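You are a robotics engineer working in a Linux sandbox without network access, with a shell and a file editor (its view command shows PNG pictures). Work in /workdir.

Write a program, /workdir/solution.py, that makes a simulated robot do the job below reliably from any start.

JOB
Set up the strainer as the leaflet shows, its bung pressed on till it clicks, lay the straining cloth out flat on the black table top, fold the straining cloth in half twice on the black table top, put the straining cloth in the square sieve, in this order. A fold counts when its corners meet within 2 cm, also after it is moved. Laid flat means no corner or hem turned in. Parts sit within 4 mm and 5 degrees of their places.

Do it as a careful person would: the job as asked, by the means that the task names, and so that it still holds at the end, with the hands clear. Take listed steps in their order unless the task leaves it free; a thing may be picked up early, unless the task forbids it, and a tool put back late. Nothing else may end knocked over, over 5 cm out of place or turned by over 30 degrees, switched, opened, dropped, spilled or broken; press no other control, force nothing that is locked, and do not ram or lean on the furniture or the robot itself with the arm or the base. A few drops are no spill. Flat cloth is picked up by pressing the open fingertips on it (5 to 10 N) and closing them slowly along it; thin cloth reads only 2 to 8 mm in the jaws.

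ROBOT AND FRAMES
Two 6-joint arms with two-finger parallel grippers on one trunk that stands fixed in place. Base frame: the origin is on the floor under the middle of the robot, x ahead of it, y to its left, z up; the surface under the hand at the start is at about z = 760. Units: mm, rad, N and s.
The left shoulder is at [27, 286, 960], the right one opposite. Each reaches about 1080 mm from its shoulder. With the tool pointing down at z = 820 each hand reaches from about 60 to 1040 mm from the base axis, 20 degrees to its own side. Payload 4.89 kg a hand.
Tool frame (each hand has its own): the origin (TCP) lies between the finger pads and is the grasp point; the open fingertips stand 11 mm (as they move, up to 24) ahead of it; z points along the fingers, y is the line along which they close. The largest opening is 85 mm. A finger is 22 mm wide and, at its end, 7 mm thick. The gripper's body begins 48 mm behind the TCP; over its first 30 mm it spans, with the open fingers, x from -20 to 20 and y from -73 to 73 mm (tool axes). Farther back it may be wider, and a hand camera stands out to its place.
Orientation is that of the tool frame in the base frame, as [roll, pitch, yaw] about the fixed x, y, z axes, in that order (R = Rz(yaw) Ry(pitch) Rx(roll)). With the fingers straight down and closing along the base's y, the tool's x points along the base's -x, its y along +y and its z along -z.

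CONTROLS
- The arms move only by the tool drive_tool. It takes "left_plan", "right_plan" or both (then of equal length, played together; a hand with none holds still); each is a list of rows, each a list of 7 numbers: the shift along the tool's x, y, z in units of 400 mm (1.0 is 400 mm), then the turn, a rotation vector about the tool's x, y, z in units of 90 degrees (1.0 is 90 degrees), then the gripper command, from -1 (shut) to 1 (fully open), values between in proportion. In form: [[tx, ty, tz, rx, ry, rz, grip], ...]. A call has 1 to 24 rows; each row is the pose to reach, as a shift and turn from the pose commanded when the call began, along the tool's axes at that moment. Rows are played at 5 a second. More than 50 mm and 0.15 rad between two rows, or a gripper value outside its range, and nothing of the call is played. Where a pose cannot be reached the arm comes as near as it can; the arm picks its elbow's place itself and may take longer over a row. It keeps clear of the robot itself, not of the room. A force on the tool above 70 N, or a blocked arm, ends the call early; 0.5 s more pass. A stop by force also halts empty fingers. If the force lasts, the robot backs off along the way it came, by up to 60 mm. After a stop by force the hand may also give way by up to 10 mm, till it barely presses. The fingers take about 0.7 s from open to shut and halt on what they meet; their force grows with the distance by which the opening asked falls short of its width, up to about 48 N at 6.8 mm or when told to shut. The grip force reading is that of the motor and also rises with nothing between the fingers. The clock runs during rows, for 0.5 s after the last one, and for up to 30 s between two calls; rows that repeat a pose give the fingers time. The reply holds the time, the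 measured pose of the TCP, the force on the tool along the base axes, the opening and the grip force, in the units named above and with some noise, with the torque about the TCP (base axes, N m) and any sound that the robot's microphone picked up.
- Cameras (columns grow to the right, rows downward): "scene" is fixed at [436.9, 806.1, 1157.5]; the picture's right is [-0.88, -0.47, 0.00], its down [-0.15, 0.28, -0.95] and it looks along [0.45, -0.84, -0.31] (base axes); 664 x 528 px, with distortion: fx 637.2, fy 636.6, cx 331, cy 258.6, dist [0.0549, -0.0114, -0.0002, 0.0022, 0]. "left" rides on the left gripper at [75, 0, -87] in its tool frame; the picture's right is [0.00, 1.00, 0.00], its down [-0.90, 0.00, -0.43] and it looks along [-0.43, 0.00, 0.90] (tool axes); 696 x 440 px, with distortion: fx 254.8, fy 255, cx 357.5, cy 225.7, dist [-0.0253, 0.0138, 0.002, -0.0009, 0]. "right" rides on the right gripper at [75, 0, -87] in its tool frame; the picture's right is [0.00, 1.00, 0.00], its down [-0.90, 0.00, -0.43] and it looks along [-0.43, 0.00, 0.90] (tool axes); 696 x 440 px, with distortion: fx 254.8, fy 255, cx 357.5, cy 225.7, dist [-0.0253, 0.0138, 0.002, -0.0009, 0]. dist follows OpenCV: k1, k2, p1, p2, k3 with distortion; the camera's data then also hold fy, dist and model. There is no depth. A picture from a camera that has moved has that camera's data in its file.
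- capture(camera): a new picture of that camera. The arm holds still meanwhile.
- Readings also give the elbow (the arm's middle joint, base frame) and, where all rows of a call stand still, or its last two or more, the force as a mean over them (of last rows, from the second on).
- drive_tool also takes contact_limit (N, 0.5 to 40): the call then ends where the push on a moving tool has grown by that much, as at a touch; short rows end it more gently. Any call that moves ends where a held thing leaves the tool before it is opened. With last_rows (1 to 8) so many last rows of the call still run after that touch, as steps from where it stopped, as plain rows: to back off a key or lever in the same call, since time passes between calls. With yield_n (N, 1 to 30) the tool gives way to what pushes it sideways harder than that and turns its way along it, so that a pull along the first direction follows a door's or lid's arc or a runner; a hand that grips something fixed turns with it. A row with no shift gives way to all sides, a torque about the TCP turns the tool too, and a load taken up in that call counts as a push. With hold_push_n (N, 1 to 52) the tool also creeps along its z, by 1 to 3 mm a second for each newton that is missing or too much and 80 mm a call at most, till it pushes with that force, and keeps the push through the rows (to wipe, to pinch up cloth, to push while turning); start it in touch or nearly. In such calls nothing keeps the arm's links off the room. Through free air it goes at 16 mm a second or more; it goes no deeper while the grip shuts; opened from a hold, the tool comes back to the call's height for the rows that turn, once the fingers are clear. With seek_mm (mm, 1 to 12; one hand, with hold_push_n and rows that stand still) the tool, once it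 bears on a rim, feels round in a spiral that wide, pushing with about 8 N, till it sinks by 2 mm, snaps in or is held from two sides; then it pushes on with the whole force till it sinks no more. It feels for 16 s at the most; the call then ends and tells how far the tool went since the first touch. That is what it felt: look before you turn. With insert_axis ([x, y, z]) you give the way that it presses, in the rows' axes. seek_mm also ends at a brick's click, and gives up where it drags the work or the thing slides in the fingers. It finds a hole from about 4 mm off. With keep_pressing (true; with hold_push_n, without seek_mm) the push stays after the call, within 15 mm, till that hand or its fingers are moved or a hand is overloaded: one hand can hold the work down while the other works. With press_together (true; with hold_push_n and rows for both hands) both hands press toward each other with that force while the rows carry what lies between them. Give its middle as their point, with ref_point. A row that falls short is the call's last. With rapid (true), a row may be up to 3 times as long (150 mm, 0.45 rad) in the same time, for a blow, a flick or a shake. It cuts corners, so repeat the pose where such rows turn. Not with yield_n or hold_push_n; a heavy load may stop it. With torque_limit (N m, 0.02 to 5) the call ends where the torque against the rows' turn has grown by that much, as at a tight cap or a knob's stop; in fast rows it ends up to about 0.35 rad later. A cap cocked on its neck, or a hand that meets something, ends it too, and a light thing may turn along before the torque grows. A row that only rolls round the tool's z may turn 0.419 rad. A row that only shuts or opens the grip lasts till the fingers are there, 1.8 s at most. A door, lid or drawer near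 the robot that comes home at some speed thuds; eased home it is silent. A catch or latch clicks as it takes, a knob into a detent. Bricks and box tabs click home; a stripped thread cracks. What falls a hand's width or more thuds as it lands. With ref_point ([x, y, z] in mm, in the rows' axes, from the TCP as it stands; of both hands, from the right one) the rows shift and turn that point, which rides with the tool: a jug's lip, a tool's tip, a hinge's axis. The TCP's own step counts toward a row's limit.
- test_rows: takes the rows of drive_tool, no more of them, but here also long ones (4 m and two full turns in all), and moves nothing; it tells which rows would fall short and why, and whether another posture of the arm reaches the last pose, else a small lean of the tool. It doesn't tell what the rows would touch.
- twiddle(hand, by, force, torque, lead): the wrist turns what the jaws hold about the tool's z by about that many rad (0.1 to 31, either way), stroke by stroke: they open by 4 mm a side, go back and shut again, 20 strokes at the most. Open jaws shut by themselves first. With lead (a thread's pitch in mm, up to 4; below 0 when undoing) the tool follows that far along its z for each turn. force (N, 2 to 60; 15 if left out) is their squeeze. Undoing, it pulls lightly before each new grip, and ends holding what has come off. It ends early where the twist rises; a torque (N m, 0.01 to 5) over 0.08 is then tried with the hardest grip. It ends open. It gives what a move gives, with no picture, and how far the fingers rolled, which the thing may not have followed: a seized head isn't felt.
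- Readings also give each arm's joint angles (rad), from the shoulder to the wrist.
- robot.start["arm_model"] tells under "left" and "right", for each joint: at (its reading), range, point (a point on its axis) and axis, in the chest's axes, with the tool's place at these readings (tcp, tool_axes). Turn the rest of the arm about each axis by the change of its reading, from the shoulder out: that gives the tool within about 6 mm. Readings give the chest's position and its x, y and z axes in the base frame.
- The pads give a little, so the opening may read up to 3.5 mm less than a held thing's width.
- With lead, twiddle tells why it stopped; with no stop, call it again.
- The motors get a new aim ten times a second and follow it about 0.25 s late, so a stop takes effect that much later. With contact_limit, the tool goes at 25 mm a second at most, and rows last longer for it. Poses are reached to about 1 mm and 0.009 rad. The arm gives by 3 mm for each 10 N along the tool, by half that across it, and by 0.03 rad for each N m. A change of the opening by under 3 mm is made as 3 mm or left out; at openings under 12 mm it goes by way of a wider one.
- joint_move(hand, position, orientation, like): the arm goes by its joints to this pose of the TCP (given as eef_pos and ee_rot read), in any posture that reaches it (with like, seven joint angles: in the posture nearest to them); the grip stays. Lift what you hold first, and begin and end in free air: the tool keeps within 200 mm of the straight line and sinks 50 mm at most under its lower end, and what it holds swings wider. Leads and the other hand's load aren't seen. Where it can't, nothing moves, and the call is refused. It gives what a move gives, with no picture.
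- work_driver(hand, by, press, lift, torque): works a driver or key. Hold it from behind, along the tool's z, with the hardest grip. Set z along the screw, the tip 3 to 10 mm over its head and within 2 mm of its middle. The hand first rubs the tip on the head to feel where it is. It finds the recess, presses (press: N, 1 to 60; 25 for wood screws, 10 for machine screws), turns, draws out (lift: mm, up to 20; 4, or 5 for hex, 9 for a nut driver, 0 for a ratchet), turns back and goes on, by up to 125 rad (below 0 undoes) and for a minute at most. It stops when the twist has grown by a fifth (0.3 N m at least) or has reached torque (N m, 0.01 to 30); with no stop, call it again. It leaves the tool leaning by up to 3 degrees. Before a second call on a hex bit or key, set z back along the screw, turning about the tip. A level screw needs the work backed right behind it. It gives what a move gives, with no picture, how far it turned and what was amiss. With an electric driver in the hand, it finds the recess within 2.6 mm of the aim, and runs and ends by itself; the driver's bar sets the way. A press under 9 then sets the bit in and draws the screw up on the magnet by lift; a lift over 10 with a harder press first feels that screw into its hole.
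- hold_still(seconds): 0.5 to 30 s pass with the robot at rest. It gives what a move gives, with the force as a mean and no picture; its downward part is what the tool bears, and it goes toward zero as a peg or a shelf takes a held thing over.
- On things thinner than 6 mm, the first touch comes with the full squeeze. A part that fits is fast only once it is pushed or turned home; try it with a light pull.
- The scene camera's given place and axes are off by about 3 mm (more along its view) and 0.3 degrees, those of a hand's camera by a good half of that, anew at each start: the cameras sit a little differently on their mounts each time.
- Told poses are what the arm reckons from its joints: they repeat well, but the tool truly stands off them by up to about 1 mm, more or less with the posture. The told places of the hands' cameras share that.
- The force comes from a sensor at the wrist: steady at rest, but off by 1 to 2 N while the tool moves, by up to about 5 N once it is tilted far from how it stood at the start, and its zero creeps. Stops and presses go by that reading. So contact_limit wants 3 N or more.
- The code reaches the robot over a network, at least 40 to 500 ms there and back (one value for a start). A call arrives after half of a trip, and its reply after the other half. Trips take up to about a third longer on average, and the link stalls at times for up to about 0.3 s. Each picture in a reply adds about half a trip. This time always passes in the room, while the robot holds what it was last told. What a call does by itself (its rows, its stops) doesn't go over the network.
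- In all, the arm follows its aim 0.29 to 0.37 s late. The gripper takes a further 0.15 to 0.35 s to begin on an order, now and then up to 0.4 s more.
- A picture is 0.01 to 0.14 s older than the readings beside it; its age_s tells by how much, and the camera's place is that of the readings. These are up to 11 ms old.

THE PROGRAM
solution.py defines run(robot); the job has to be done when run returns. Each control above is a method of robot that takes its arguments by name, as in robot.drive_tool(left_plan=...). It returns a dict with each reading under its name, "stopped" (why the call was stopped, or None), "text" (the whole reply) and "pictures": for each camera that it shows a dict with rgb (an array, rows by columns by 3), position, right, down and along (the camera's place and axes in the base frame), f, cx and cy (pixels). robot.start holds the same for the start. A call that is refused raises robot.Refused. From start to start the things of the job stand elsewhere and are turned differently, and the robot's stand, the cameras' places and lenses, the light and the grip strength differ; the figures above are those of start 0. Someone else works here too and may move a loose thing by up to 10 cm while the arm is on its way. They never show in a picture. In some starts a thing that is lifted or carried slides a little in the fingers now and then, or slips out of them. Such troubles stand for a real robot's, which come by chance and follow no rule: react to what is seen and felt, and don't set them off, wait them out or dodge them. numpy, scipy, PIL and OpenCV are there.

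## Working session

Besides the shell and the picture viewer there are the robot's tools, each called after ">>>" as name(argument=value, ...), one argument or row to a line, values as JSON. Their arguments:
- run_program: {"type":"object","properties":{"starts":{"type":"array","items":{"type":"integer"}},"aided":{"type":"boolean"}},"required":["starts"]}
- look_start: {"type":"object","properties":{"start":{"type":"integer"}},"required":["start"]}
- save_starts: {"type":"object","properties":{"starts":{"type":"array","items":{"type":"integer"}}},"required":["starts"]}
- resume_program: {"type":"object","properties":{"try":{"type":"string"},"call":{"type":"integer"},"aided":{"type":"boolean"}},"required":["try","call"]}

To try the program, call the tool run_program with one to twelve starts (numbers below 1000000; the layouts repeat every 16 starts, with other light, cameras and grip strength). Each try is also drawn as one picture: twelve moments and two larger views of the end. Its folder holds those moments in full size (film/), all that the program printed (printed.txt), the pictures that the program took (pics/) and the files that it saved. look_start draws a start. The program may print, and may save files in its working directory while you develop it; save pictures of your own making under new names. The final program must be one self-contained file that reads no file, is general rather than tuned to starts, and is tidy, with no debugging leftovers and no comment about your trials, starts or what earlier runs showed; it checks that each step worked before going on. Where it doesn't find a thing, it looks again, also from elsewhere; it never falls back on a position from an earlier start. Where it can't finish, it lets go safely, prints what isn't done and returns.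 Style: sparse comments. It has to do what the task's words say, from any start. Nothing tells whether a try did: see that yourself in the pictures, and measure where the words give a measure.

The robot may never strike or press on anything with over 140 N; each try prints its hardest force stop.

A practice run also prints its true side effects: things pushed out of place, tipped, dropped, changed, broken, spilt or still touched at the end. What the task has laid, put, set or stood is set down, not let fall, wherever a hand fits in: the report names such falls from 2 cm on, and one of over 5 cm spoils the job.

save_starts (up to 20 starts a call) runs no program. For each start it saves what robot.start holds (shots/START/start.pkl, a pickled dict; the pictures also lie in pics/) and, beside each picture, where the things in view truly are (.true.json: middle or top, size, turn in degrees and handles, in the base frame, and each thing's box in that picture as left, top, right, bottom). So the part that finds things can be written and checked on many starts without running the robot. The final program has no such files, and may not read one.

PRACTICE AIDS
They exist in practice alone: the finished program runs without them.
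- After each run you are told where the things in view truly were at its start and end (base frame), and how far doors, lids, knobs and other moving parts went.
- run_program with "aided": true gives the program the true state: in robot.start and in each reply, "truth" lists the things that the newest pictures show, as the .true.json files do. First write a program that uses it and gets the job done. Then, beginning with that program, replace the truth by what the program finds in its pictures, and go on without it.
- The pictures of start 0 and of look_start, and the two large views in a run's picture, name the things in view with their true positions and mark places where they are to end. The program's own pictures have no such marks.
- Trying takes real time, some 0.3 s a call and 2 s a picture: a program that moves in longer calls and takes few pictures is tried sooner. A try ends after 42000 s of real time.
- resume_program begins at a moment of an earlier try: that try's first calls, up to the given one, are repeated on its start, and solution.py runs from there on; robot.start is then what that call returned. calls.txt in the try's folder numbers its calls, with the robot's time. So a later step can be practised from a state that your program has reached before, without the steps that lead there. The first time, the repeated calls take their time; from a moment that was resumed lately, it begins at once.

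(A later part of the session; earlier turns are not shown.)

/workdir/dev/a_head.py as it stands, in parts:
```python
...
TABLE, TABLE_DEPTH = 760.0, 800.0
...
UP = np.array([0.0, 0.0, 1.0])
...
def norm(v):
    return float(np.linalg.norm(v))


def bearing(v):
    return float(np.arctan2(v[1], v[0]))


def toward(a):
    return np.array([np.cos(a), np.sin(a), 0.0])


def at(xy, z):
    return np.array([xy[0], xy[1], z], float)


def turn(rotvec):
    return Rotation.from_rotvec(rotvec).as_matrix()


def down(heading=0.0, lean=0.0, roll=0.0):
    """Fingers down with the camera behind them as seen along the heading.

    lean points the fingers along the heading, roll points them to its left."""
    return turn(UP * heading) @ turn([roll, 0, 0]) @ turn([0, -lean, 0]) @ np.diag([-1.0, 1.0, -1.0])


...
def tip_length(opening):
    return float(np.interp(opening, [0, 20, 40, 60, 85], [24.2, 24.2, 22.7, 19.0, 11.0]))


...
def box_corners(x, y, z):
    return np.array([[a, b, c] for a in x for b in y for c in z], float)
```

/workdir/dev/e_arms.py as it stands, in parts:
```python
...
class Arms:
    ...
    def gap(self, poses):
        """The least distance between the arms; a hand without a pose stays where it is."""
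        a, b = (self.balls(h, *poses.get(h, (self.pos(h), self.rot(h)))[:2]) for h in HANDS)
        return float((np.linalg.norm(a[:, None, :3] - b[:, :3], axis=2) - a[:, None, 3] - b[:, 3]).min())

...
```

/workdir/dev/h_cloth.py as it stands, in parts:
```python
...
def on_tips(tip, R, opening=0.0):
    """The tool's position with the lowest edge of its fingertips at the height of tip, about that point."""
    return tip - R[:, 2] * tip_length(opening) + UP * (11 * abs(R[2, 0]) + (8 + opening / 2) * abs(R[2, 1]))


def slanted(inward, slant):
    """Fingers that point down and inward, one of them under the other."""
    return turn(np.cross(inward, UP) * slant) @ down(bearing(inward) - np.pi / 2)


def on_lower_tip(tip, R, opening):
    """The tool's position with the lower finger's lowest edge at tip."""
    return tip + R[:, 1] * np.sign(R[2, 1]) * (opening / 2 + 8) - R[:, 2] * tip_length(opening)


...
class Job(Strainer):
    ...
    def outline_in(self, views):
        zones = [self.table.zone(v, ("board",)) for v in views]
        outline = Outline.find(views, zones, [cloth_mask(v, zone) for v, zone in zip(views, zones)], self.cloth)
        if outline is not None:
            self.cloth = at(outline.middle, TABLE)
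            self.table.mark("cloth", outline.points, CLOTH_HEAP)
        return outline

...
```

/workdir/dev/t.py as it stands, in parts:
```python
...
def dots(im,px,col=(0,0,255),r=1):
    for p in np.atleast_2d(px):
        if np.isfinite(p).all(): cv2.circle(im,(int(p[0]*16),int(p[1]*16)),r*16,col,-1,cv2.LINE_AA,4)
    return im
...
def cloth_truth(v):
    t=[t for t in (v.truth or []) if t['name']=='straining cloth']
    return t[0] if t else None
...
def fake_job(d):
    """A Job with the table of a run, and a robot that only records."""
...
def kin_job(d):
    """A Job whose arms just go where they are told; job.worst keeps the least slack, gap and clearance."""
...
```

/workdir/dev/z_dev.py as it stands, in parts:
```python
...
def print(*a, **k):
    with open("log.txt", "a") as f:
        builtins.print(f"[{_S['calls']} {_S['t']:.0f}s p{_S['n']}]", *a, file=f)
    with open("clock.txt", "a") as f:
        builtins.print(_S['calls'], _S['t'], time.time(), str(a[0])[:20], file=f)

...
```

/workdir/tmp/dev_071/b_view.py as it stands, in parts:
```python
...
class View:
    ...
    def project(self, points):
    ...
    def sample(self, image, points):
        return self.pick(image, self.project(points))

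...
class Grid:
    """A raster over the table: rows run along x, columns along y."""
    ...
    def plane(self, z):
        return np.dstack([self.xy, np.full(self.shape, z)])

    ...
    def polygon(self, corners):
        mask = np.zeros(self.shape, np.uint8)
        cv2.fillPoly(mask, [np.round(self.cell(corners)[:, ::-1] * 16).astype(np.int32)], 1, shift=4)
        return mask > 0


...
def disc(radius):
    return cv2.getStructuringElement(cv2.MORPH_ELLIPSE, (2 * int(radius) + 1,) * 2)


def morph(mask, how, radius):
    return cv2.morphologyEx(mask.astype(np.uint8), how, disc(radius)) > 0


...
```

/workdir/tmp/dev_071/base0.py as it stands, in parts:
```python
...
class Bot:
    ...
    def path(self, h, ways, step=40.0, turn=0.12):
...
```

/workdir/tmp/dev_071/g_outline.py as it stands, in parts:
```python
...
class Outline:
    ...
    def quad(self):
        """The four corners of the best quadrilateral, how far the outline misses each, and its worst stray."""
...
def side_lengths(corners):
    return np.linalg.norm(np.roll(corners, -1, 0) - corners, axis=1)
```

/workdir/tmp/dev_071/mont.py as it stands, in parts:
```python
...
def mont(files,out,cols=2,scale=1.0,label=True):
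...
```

View /workdir/runs/111_start109/film.png

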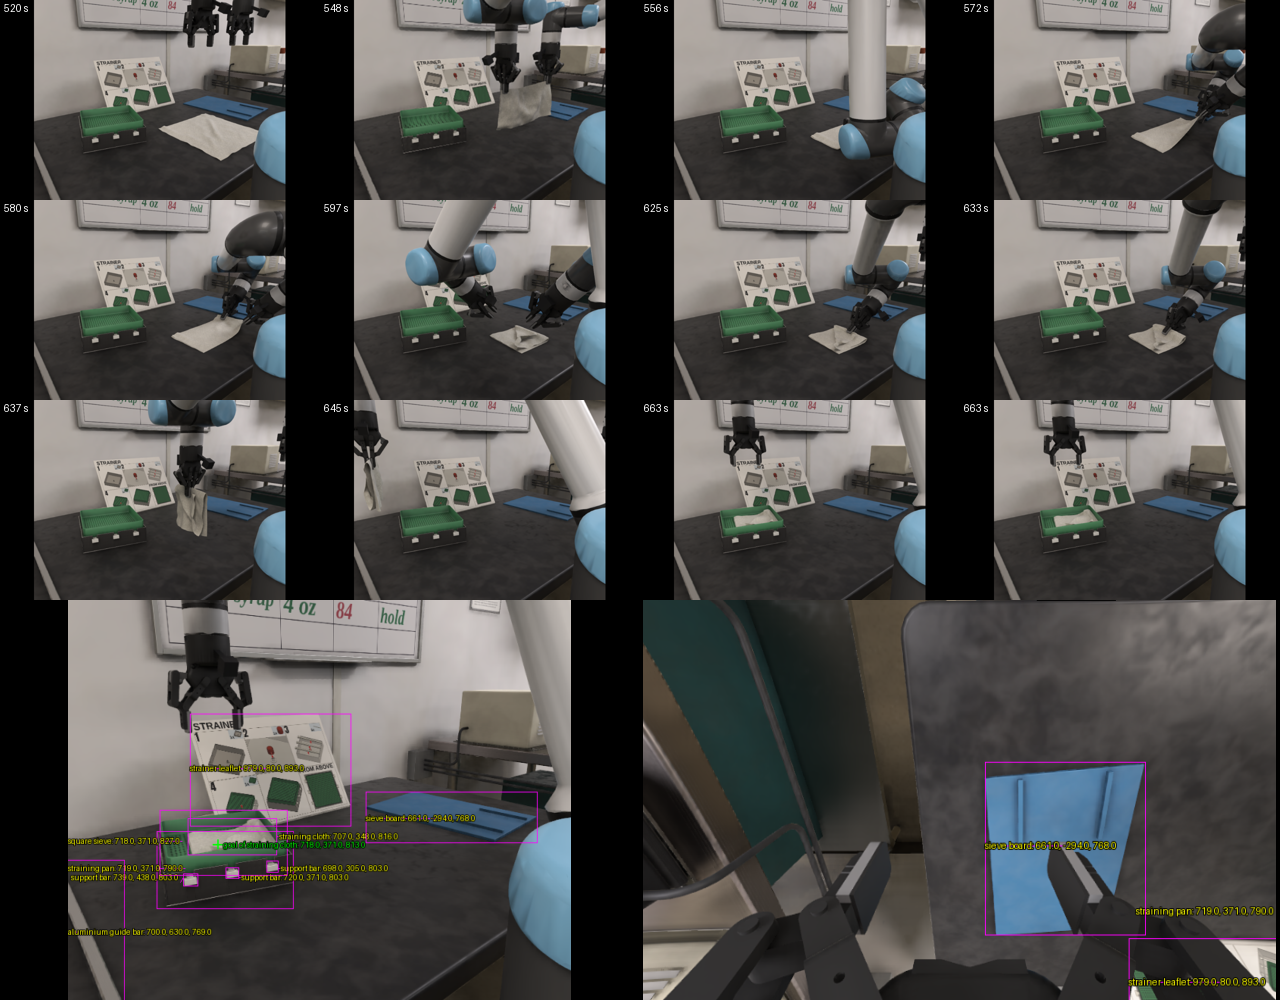

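```bash
cd /workdir && dev/py <<'E'
r=Run('111_start109')
ims=[]
for n,size,c in ((8,260,(357,330)),(6,200,None),(7,200,None),(13,200,None),(14,200,None),(22,300,None)):
    v=r[n];t=cloth_truth(v)
    if c is None:
        K=np.array(t['own_corners']);c=v.project(K[1:3].mean(0) if n<10 else np.array(t['centre']))
        if n<10: size=110
    im=cv2.resize(cv2.getRectSubPix(bgr(v),(size,size),(float(c[0]),float(c[1]))),(420,420),interpolation=cv2.INTER_CUBIC);cv2.putText(im,f"p{n} {v.meta.get('tag')}",(3,14),0,.5,(0,255,255),1);ims.append(im)
mont(ims,'/workdir/tmp/a.png',3,1)
E
cut -c1-260 runs/108_start109/log.txt | grep -v "truth" | head -20
```

```text
[1 0s p0] plan [0] [('left', array([488., 169.]), 0.0), ('right', array([490., -99.]), 0.0)]
[6 542s p0] pinched [('left', 2.1), ('right', 2.1)]
[8 549s p0] span 270.4308322794636
[9 549s p1] lay [437.  61.] [-1.  0.] 1 0 0.7
[13 554s p1] FRAME [437.36399249659166, 195.81873396978003, 769.3688967785397] [437.9200455924322, -73.37676834207046, 770.3161249739019] [-1.0, 1.2246467991473532e-16, 0.0]
[14 554s p2] RESULT fold1 [(2.1, 0.2, 9.4), (2.1, -0.3, 10.3)] [[578, 222, 4], [580, -95, 1], [580, -94, 9], [578, 218, 8]] gap 317
[19 566s p3] RESULT raised [(33.9, 3.0, 18.3), (2.1, -0.3, 57.1)] [[572, 214, 4], [573, -103, 1], [574, -102, 8], [573, 211, 8]] gap 317
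[23 569s p6] RESULT under [(33.9, 2.5, 19.7), (2.1, -0.4, 57.1)] [[572, 214, 4], [564, -102, 1], [573, -102, 3], [573, 211, 8]] gap 316
[26 572s p8] RESULT traced [(33.9, 2.8, 19.5), (2.1, -0.2, 27.1)] [[572, 214, 4], [576, -94, 17], [578, -89, 30], [573, 211, 8]] gap 308
[29 575s p10] RESULT shut [(2.1, 3.0, 8.1), (2.1, -0.2, 27.1)] [[572, 214, 4], [578, -90, 26], [577, -92, 29], [573, 211, 8]] gap 307
[32 579s p12] RESULT up [(2.1, 1.2, 91.1), (2.1, -0.7, 96.6)] [[574, 213, 4], [578, 11, 115], [577, 10, 118], [574, 209, 8]] gap 232
[36 583s p15] RESULT over [(2.1, -2.8, 81.9), (2.1, 0.3, 85.2)] [[574, 213, 4], [578, 159, 100], [577, 161, 101], [574, 209, 8]] gap 110
[40 586s p18] RESULT down [(2.1, -2.2, 11.5), (2.1, 2.1, 10.8)] [[572, 217, 3], [577, 213, 29], [576, 215, 31], [573, 213, 11]] gap 28
[44 588s p21] RESULT open [(17.8, -1.1, 12.0), (17.8, 0.7, 10.6)] [[573, 218, 1], [575, 209, 29], [573, 221, 27], [573, 216, 5]] gap 29
[46 592s p22] RESULT off [(17.8, -3.5, 91.3), (17.8, -0.2, 90.6)] [[572, 220, 1], [575, 222, 13], [573, 231, 1], [573, 219, 2]] gap 15
[51 596s p26] quad [[418.0, 71.0], [585.0, 73.0], [576.0, 233.0], [413.0, 224.0]] [167. 161. 164. 153.] [2. 5. 5. 8.] 8.1 0.26 0.0
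[52 596s p27] RESULT end [(85.0, -0.2, 342.0), (85.0, 0.0, 341.8)] [[572, 220, 1], [575, 222, 13], [573, 231, 1], [573, 219, 2]] gap 15
```

View /workdir/tmp/a.png

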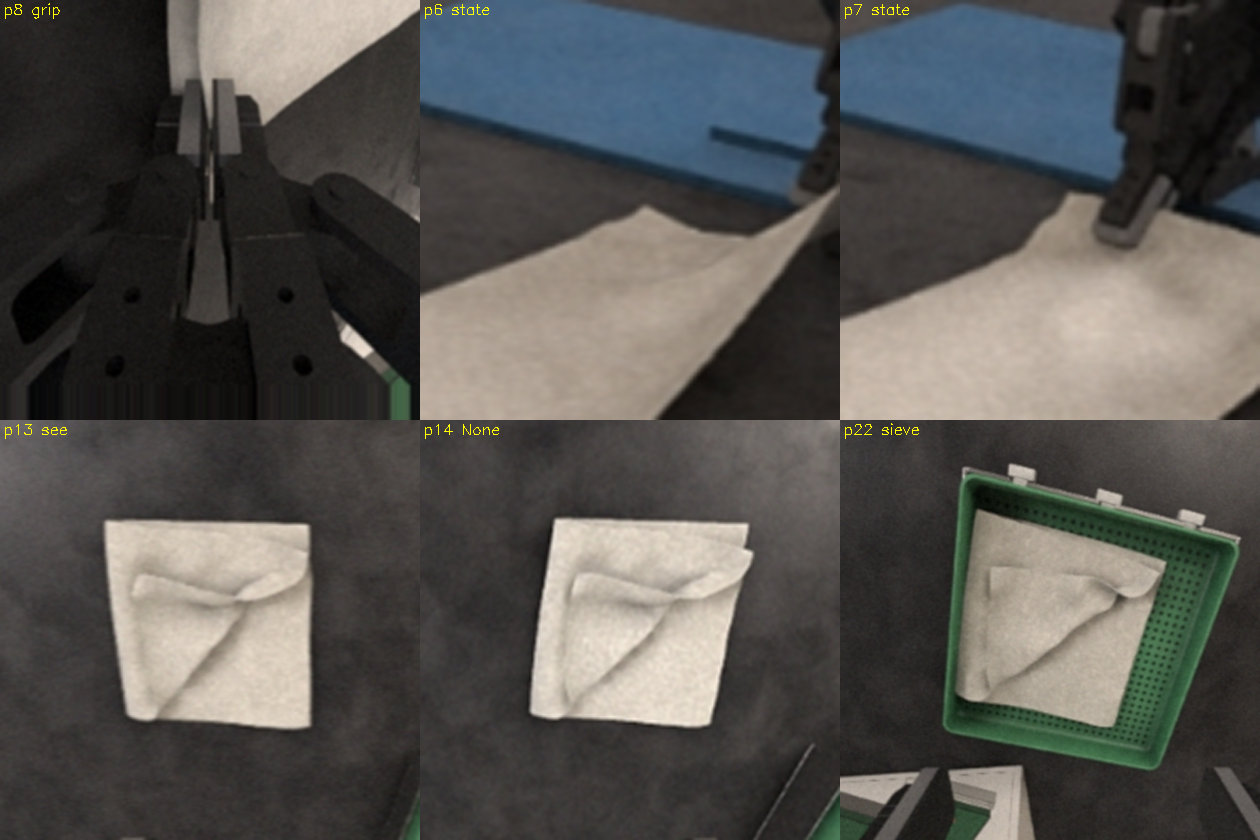

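```bash
cd /workdir; dev/py <<'E'
ims=[]
for d,ns in (('108_start109',(3,4,5,6,7,8,9,10,11)),('111_start109',(6,7,8))):
  r=Run(d)
  for n in ns:
    v=r[n];t=cloth_truth(v)
    if v.meta['cam']=='scene':
        K=np.array(t['own_corners']);c=v.project(K[1:3].mean(0)+[-70,0,10]);size=150
    else: c=(357,300);size=280
    im=cv2.resize(cv2.getRectSubPix(bgr(v),(size,size),(float(c[0]),float(c[1]))),(330,330),interpolation=cv2.INTER_CUBIC);cv2.putText(im,f"{d[:3]} p{n} {v.meta.get('tag')} {v.meta['cam']}",(3,14),0,.5,(0,255,255),1);ims.append(im)
mont(ims,'/workdir/tmp/a.png',4,1)
E
```

```text
(no output)
```

View /workdir/tmp/a.png

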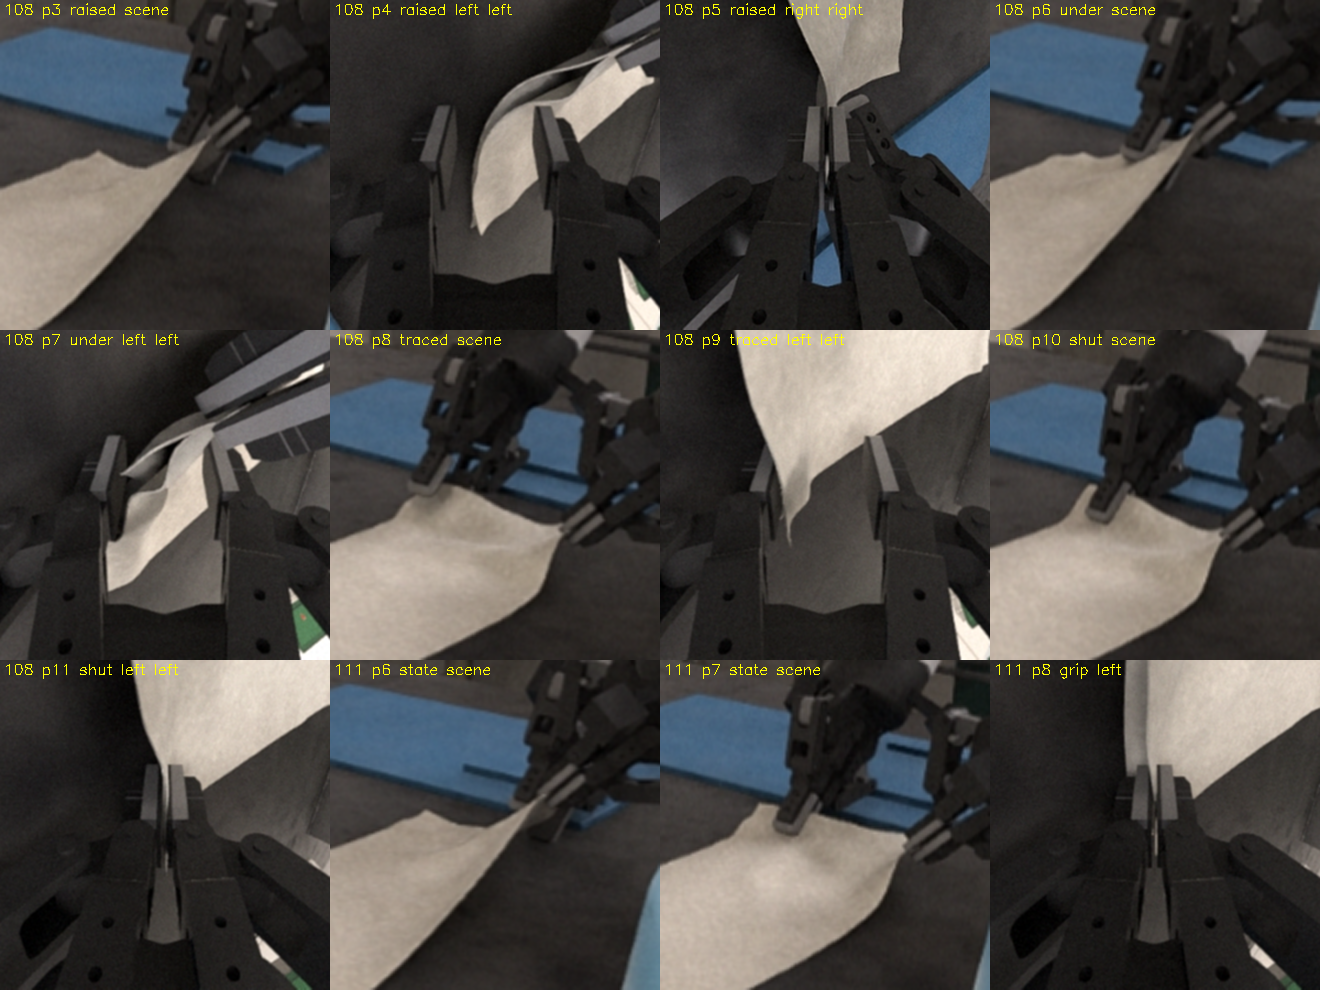

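```bash
cd /workdir; dev/py <<'E'
from scipy.spatial.distance import cdist
from scipy.spatial import ConvexHull
job=kin_job(LAYOUTS[13]);arms=job.arms
along,inward=np.array([1.,0,0]),np.array([0,1.,0]);held=np.array([414.,-95,760])
def dense(op):
    w,tip=op/2,tip_length(op)
    L=[(tip, 11, w, w + 7), (tip - 22, 12, w, w + 14), (tip - 44, 16, w, w + 26), (tip - 62, 20, 0, max(w + 31, 52)),(-75,20,0,max(w+31,52))]
    P=[]
    for a,b in zip(L,L[1:]):
        for f in np.linspace(0,1,5):
            z,h,i,o=np.array(a)*(1-f)+np.array(b)*f
            P+=[[x,s*y,z] for s in(-1,1) for x in np.linspace(-h,h,5) for y in np.linspace(i,o,4)]
    ring=np.array([toward(a) for a in np.arange(24)*np.pi/12])
    for z in np.arange(-75,-200,-10): P+=list(ring*45+UP*z)
    P+=list(box_corners(np.linspace(30,98,8),np.linspace(-24,24,5),np.linspace(-72,-115,5)))
    return np.array(P)
for H,d,op in ((52,52,34),(52,33,34),(70,40,50),(70,34,50),(80,40,50),(80,34,50),(80,28,50),(80,34,58),(90,34,50),(90,25,50)):
  out=[]
  for tilt in (0,0.3):
    R,Q=slanted(inward,0.8),turn(-along*tilt)@down(bearing(-inward),roll=0.7)
    pl=on_lower_tip(held+along*d+inward*-2+UP*1.5,R,op);pr=on_tips(held+UP*H,Q)
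    A=pl+dense(op)@R.T;B=pr+dense(0)@Q.T;D=cdist(A,B);i,j=np.unravel_index(D.argmin(),D.shape)
    out.append((round(D.min()),dense(op)[i].round().tolist(),round(arms.gap({'left':(pl,R),'right':(pr,Q)}))))
  print(H,d,op,out)
E
```

```text
52 52 34 [(17, [88.0, 24.0, -72.0], 15), (28, [19.0, 19.0, -34.0], 16)]
52 33 34 [(11, [17.0, 13.0, -25.0], -3), (11, [18.0, 22.0, -30.0], 0)]
70 40 50 [(10, [88.0, 24.0, -72.0], -1), (15, [20.0, 19.0, -41.0], 0)]
70 34 50 [(9, [20.0, 19.0, -41.0], -7), (10, [20.0, 19.0, -41.0], -6)]
80 40 50 [(10, [98.0, 24.0, -72.0], -1), (15, [20.0, 37.0, -41.0], 1)]
80 34 50 [(10, [98.0, 24.0, -72.0], -7), (9, [20.0, 37.0, -41.0], -5)]
80 28 50 [(5, [18.0, 40.0, -32.0], -13), (4, [20.0, 37.0, -41.0], -11)]
80 34 58 [(6, [98.0, 24.0, -72.0], -7), (10, [20.0, 20.0, -51.0], -6)]
90 34 50 [(9, [20.0, 37.0, -50.0], -4), (9, [20.0, 37.0, -58.0], -2)]
90 25 50 [(2, [20.0, 37.0, -50.0], -12), (1, [20.0, 37.0, -58.0], -9)]
```

```bash
cd /workdir && cat dev/g_outline.py | sed -n 1,85p; grep -n "def \|class " dev/b_view.py; dev/py <<'E'
ims=[]
for d,n in (('108_start109',11),('111_start109',8)):
    r=Run(d);v=r[n];now=v.meta['now'];p=np.array(now['left_eef_pos']);R=Rotation.from_euler('xyz',now['left_ee_rot']).as_matrix()
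    tip=at(p-on_lower_tip(np.zeros(3),R,2),TABLE);print(tip,cloth_truth(v)['own_corners'])
    im=cv2.resize(bgr(v)[160:310,282:432],None,fx=4,fy=4,interpolation=cv2.INTER_CUBIC)
    for x in (15,25,35,45,55):
        for y in (-20,-10,0,10):
            q=(v.project(tip+[-x,y,1])-[282,160]+.5)*4;dots(im,q,(0,0,255) if y else (0,255,0),2)
    ims.append(im)
mont(ims,'/workdir/tmp/a.png',2,1)
E
```

```text
# ---------------------------------------------------------------- the cloth in pictures

def fit_line(points):
    """A point on the line through points, and its direction from the first to the last."""
    middle = points.mean(0)
    d = np.linalg.svd(points - middle, full_matrices=False)[2][0]
    return middle, d * np.sign(d @ (points[-1] - points[0]))


def cross(a, b):
    return a[..., 0] * b[..., 1] - a[..., 1] * b[..., 0]


def crossing(a, b):
    return a[0] + a[1] * cross(b[0] - a[0], b[1]) / (cross(a[1], b[1]) or 1e-9)


class Corner:
    """A point of the outline where it turns sharply, and how much it looks like one of the cloth's own corners."""

    def __init__(self, outline, index):
        self.index = index
        runs = [outline.stretch(index, index + s * 160) for s in (1, -1)]
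        lines = [fit_line(run[3:20]) for run in runs]
        self.tip, self.blunt = outline.points[index], norm(crossing(*lines) - outline.points[index])
        if self.blunt < 12:
            self.tip = (self.tip + crossing(*lines)) / 2
        self.angle = np.degrees(np.arccos(np.clip(lines[0][1] @ lines[1][1], -1, 1)))
        self.hems = [at(d, 0) for _, d in lines]
        self.inward = unit(sum(self.hems))
        self.straight = []
        for run, (middle, d) in zip(runs, lines):
            off = np.abs(cross(run - middle, d)) - 0.08 * np.linalg.norm(run - self.tip, axis=1)
            self.straight.append(outline.SPACING * (3 + np.argmax(np.r_[off[3:] > 1.5, True])))
        inside = self.tip + np.array([a * lines[0][1] + b * lines[1][1]
                                      for a in range(6, 50, 3) for b in range(6, 56 - a, 3)])
        inside = np.c_[inside, np.full(len(inside), TABLE + 2)]
        levels = [np.log(v.sample(v.grey, inside) + 10) for v in outline.views if v.sees(inside).all()]
        self.rough = np.mean([level.std() for level in levels]) if levels else 0.1
        self.quality = np.exp(-0.5 * ((self.angle - 90) / 16) ** 2 - max(self.blunt - 3, 0) / 8 - self.rough / 0.15)
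        self.quality *= np.clip(min(self.straight) / 70, 0.4, 1)


class Outline:
    """The cloth's outline on a level, as evenly spaced points, anticlockwise."""

    SPACING = 2.0

    def __init__(self, views, grid, blob, unknown):
        self.views = views
        contour = max(cv2.findContours(blob.astype(np.uint8), cv2.RETR_EXTERNAL, cv2.CHAIN_APPROX_NONE)[0], key=len)
        points = ndimage.gaussian_filter1d(grid.place(contour[:, 0, ::-1]), 1.0, axis=0, mode="wrap")
        self.area = cross(points, np.roll(points, -1, 0)).sum() / 2
        points, self.area = points[::int(np.sign(self.area))], abs(self.area)
        way = np.r_[0, np.cumsum(np.linalg.norm(np.diff(points, axis=0), axis=1))]
        self.points = np.stack([np.interp(np.arange(0, way[-1], self.SPACING), way, c) for c in points.T], 1)
        self.cut = grid.value(morph(unknown, cv2.MORPH_DILATE, 3), self.points, True)
        self.middle = (self.points.min(0) + self.points.max(0)) / 2

    @classmethod
    def find(cls, views, zones, masks, near, z=TABLE + 2):
        grid = Grid(near[:2] - 450, near[:2] + 450, 1.25)
        plane = grid.plane(z)
        seen = np.array([v.sample((zone & (v.clear > 0)).astype(np.uint8) * 255, plane) > 250 for v, zone in zip(views, zones)])
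        hit = np.array([v.sample(mask.astype(np.uint8) * 255, plane) > 127 for v, mask in zip(views, masks)])
        found = blobs(morph((hit | ~seen).all(0) & seen.any(0), cv2.MORPH_OPEN, 1), 4000 / grid.step ** 2)
        return cls(views, grid, found[0], ~seen.any(0)) if found else None

    def stretch(self, first, last):
        return self.points[np.arange(first, last, 1 if last > first else -1) % len(self.points)]

    def corners(self):
        ahead, behind = (np.roll(self.points, s * 12, 0) - self.points for s in (-1, 1))
        inner = np.arctan2(cross(ahead, behind), (ahead * behind).sum(1)) % (2 * np.pi)
        sharpest = (inner == ndimage.minimum_filter1d(inner, 21, mode="wrap")) & (inner < np.radians(145))
        return [Corner(self, i) for i in np.flatnonzero(sharpest & ~ndimage.maximum_filter1d(self.cut, 15, mode="wrap"))]

    def hem(self, corner, sense):
        """The outline from a corner on, for as long as it runs without a kink."""
        run = self.stretch(corner.index, corner.index + sense * 165)
        heading = np.unwrap(np.arctan2(*(run[8:] - run[:-8]).T[::-1]))
        kink = np.abs(heading[8:] - heading[:-8]) > 0.5
        kink |= np.abs(heading[8:] - heading[4]) > 0.8
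4:class View:
7:    def __init__(self, pic, opening=None, mount=None):
23:    def remount(self, mount):
28:    def hide(self, points, margin=9):
33:    def hide_gripper(self, opening):
46:    def balanced(self):
56:    def project(self, points):
67:    def rays(self, px):
73:    def on_plane(self, px, z):
77:    def pick(self, image, px):
83:    def sample(self, image, points):
86:    def sees(self, points):
89:    def tint(self, channel):
95:class Grid:
98:    def __init__(self, low, high, step):
103:    def plane(self, z):
106:    def cell(self, xy):
109:    def place(self, cell):
112:    def value(self, image, xy, outside=0):
116:    def polygon(self, corners):
122:def blobs(mask, least):
129:def disc(radius):
133:def morph(mask, how, radius):
137:def find_edges(view, image, points, outward, reach):
159:def fit_outline(views, images, outline, start, spread, least, reaches, mount=None):
169:    def misses(x):
177:    def cost(x):
[551.88 -77.66 760.  ] [[572.0, 214.0, 764.0], [578.0, -90.0, 786.0], [577.0, -92.0, 789.0], [573.0, 211.0, 768.0]]
[528.05 -98.48 760.  ] [[553.0, 200.0, 764.0], [567.0, -107.0, 761.0], [564.0, -107.0, 782.0], [554.0, 196.0, 768.0]]
```

View /workdir/tmp/a.png

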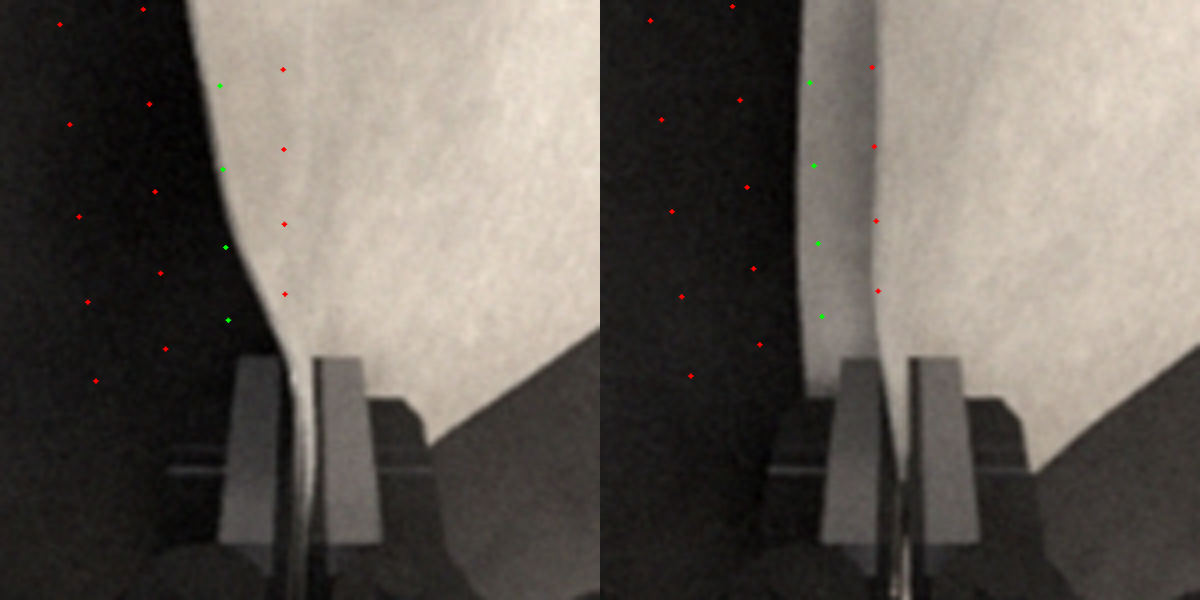

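```bash
cd /workdir && sed -n 85,119p dev/g_outline.py; sed -n 77,93p dev/b_view.py; cat > tmp/seam.py <<'E'
import glob
def seams(o,z):
    corners=o.quad()[0];grid=Grid(corners.min(0)-10,corners.max(0)+10,1.25)
    inside=morph(grid.polygon(corners),cv2.MORPH_ERODE,10)>0
    out=[];ims=[]
    for v in o.views:
        g=cv2.GaussianBlur(v.sample(v.grey.astype(np.float32),grid.plane(z)),(0,0),1.0)
        depth=1-g/cv2.morphologyEx(g,cv2.MORPH_CLOSE,disc(8))
        out.append([int(((depth>t)&inside).sum()*1.25**2) for t in (0.1,0.15,0.2,0.3)]);ims.append(g)
    return out,ims[0]
ims=[]
for d in sorted(os.listdir('/workdir/runs')):
    if not (d[:3].isdigit() and int(d[:3])>=78 and os.path.exists(f'/workdir/runs/{d}/meta.pkl')): continue
    try: r,job=fake_job(d)
    except Exception as e: continue
    for n,m in enumerate(r.meta):
        if m.get('tag')=='see' and m['cam']=='left' and n+1<len(r):
            t=cloth_truth(r[n+1])
            if not t or t['lies_open']>0.31: continue
            job.cloth=at(t['centre'],TABLE);o=job.outline_in([r[n+1],r[n+2]])
            if not o: continue
            c,b,s=o.quad();L=side_lengths(c)
            if L.min()<138 or L.max()>185 or s>16: continue
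            K=np.array(t['own_corners']);gap=max(norm(p-q) for p in K for q in K)
            sc,g=seams(o,TABLE+6);print(d,n+1,round(gap),sc)
            im=cv2.cvtColor(cv2.resize(np.clip(g/g.max()*255,0,255).astype(np.uint8),(200,200)),cv2.COLOR_GRAY2BGR);cv2.putText(im,f"{d[:3]} g{gap:.0f} {sc[0][1]} {sc[0][2]}",(3,14),0,.5,(0,0,255),1);ims.append(im)
mont(ims,'/workdir/tmp/a.png',7,1)
E
(echo "import os"; cat tmp/seam.py) | dev/py 2>&1 | tail -40
```

```text
        kink |= np.abs(heading[8:] - heading[4]) > 0.8
        kink[:6] = False
        return run[:10 + np.argmax(np.r_[kink, True])]

    def to_bulge(self, corner, rng):
        """The outline from a corner to a place that stands well out to one side of it."""
        offsets = self.points - corner.tip
        score = np.abs(cross(offsets, unit(offsets.mean(0)))) + 25 * np.sign(cross(offsets, offsets.mean(0))) * rng.normal()
        score -= np.maximum(np.abs(np.linalg.norm(offsets, axis=1) - rng.uniform(170, 250)) - 30, 0)
        count = int(wrap(np.argmax(score) - corner.index, len(self.points)))
        return self.stretch(corner.index, corner.index + np.sign(count) * max(abs(count) + 13, 40))

    def steps(self, a, b):
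        return int(wrap(b.index - a.index, len(self.points)))

    def between(self, a, b):
        """The outline's length between two corners, the shorter way round, and how far it strays from straight."""
        run = self.stretch(a.index, a.index + self.steps(a, b))
        return len(run) * self.SPACING, np.abs(cross(run - a.tip, unit(b.tip - a.tip))).max()

    def quad(self):
        """The four corners of the best quadrilateral, how far the outline misses each, and its worst stray."""
        box = cv2.boxPoints(cv2.minAreaRect(self.points.astype(np.float32)))
        box = box[np.argsort([bearing(c - box.mean(0)) for c in box])]
        ends = [int(np.argmax(self.points @ (unit(c - box[k - 1]) + unit(c - box[(k + 1) % 4])))) for k, c in enumerate(box)]
        sides = [self.stretch(a, a + max((b - a) % len(self.points), 12)) for a, b in zip(ends, np.roll(ends, -1))]
        lines = [[fit_line(part) for part in (side[4:][:len(side) // 3 + 2], side[:-4][-len(side) // 3 - 2:])] for side in sides]
        corners = np.array([crossing(lines[k - 1][1], lines[k][0]) for k in range(4)])
        blunt = np.array([np.linalg.norm(self.points - c, axis=1).min() for c in corners])
        stray = max(np.abs(cross(side - corners[k], unit(corners[(k + 1) % 4] - corners[k]))).max() for k, side in enumerate(sides))
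        return corners, blunt, stray


def side_lengths(corners):
    return np.linalg.norm(np.roll(corners, -1, 0) - corners, axis=1)
    def pick(self, image, px):
        px = np.asarray(px, np.float32)
        flat = px if px.ndim == 3 else px.reshape(1, -1, 2)
        out = cv2.remap(image, flat[..., 0], flat[..., 1], cv2.INTER_LINEAR)
        return out if px.ndim == 3 else out[0]

    def sample(self, image, points):
        return self.pick(image, self.project(points))

    def sees(self, points):
        return self.sample(self.clear, points) > 250

    def tint(self, channel):
        """How far one colour stands above the other two, as a share of the brightness."""
        img = cv2.GaussianBlur(self.colour, (0, 0), 0.7)
        return (img[..., channel] - np.delete(img, channel, 2).max(2)) / (img.max(2) + 15)

078_start44 7 24 [[0, 0, 0, 0], [0, 0, 0, 0]]
079_start68 85 29 [[221, 0, 0, 0], [340, 87, 0, 0]]
079_start68 87 29 [[421, 53, 0, 0], [462, 118, 34, 0]]
079_start70 81 29 [[376, 9, 0, 0], [325, 3, 0, 0]]
079_start70 83 27 [[1079, 268, 3, 0], [598, 26, 0, 0]]
079_start72 75 54 [[365, 21, 0, 0], [284, 12, 0, 0]]
079_start73 77 9 [[520, 17, 0, 0], [342, 0, 0, 0]]
079_start73 119 17 [[200, 40, 0, 0], [190, 10, 0, 0]]
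079_start75 77 49 [[345, 162, 15, 0], [339, 126, 0, 0]]
082_start44 13 11 [[0, 0, 0, 0], [0, 0, 0, 0]]
083_start44 9 37 [[251, 1, 0, 0], [101, 0, 0, 0]]
084_start44 9 16 [[0, 0, 0, 0], [0, 0, 0, 0]]
086_start80 108 27 [[246, 78, 0, 0], [82, 3, 0, 0]]
086_start83 100 57 [[568, 165, 0, 0], [631, 220, 21, 0]]
086_start85 110 16 [[323, 204, 118, 15], [301, 167, 89, 0]]
093_start85 5 22 [[0, 0, 0, 0], [0, 0, 0, 0]]
096_start105 109 22 [[12, 0, 0, 0], [0, 0, 0, 0]]
096_start105 111 22 [[825, 501, 228, 0], [615, 301, 43, 4]]
096_start105 139 13 [[0, 0, 0, 0], [0, 0, 0, 0]]
096_start105 141 12 [[1343, 929, 640, 175], [1370, 971, 643, 104]]
096_start105 143 13 [[1390, 995, 701, 245], [1415, 1010, 689, 218]]
096_start105 145 12 [[1356, 971, 618, 164], [1420, 995, 578, 121]]
096_start106 95 26 [[0, 0, 0, 0], [0, 0, 0, 0]]
096_start109 85 16 [[0, 0, 0, 0], [0, 0, 0, 0]]
096_start97 98 27 [[254, 0, 0, 0], [25, 0, 0, 0]]
105_start109 13 31 [[151, 23, 0, 0], [215, 75, 3, 0]]
106_start109 10 40 [[396, 112, 26, 0], [314, 120, 42, 0]]
107_start109 13 37 [[0, 0, 0, 0], [4, 0, 0, 0]]
107_start109 25 36 [[4, 0, 0, 0], [10, 0, 0, 0]]
108_start109 25 15 [[6, 0, 0, 0], [10, 0, 0, 0]]
109_start109 1 15 [[15, 0, 0, 0], [9, 0, 0, 0]]
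111_start109 13 181 [[3034, 1814, 1026, 137], [2975, 1554, 742, 71]]
```

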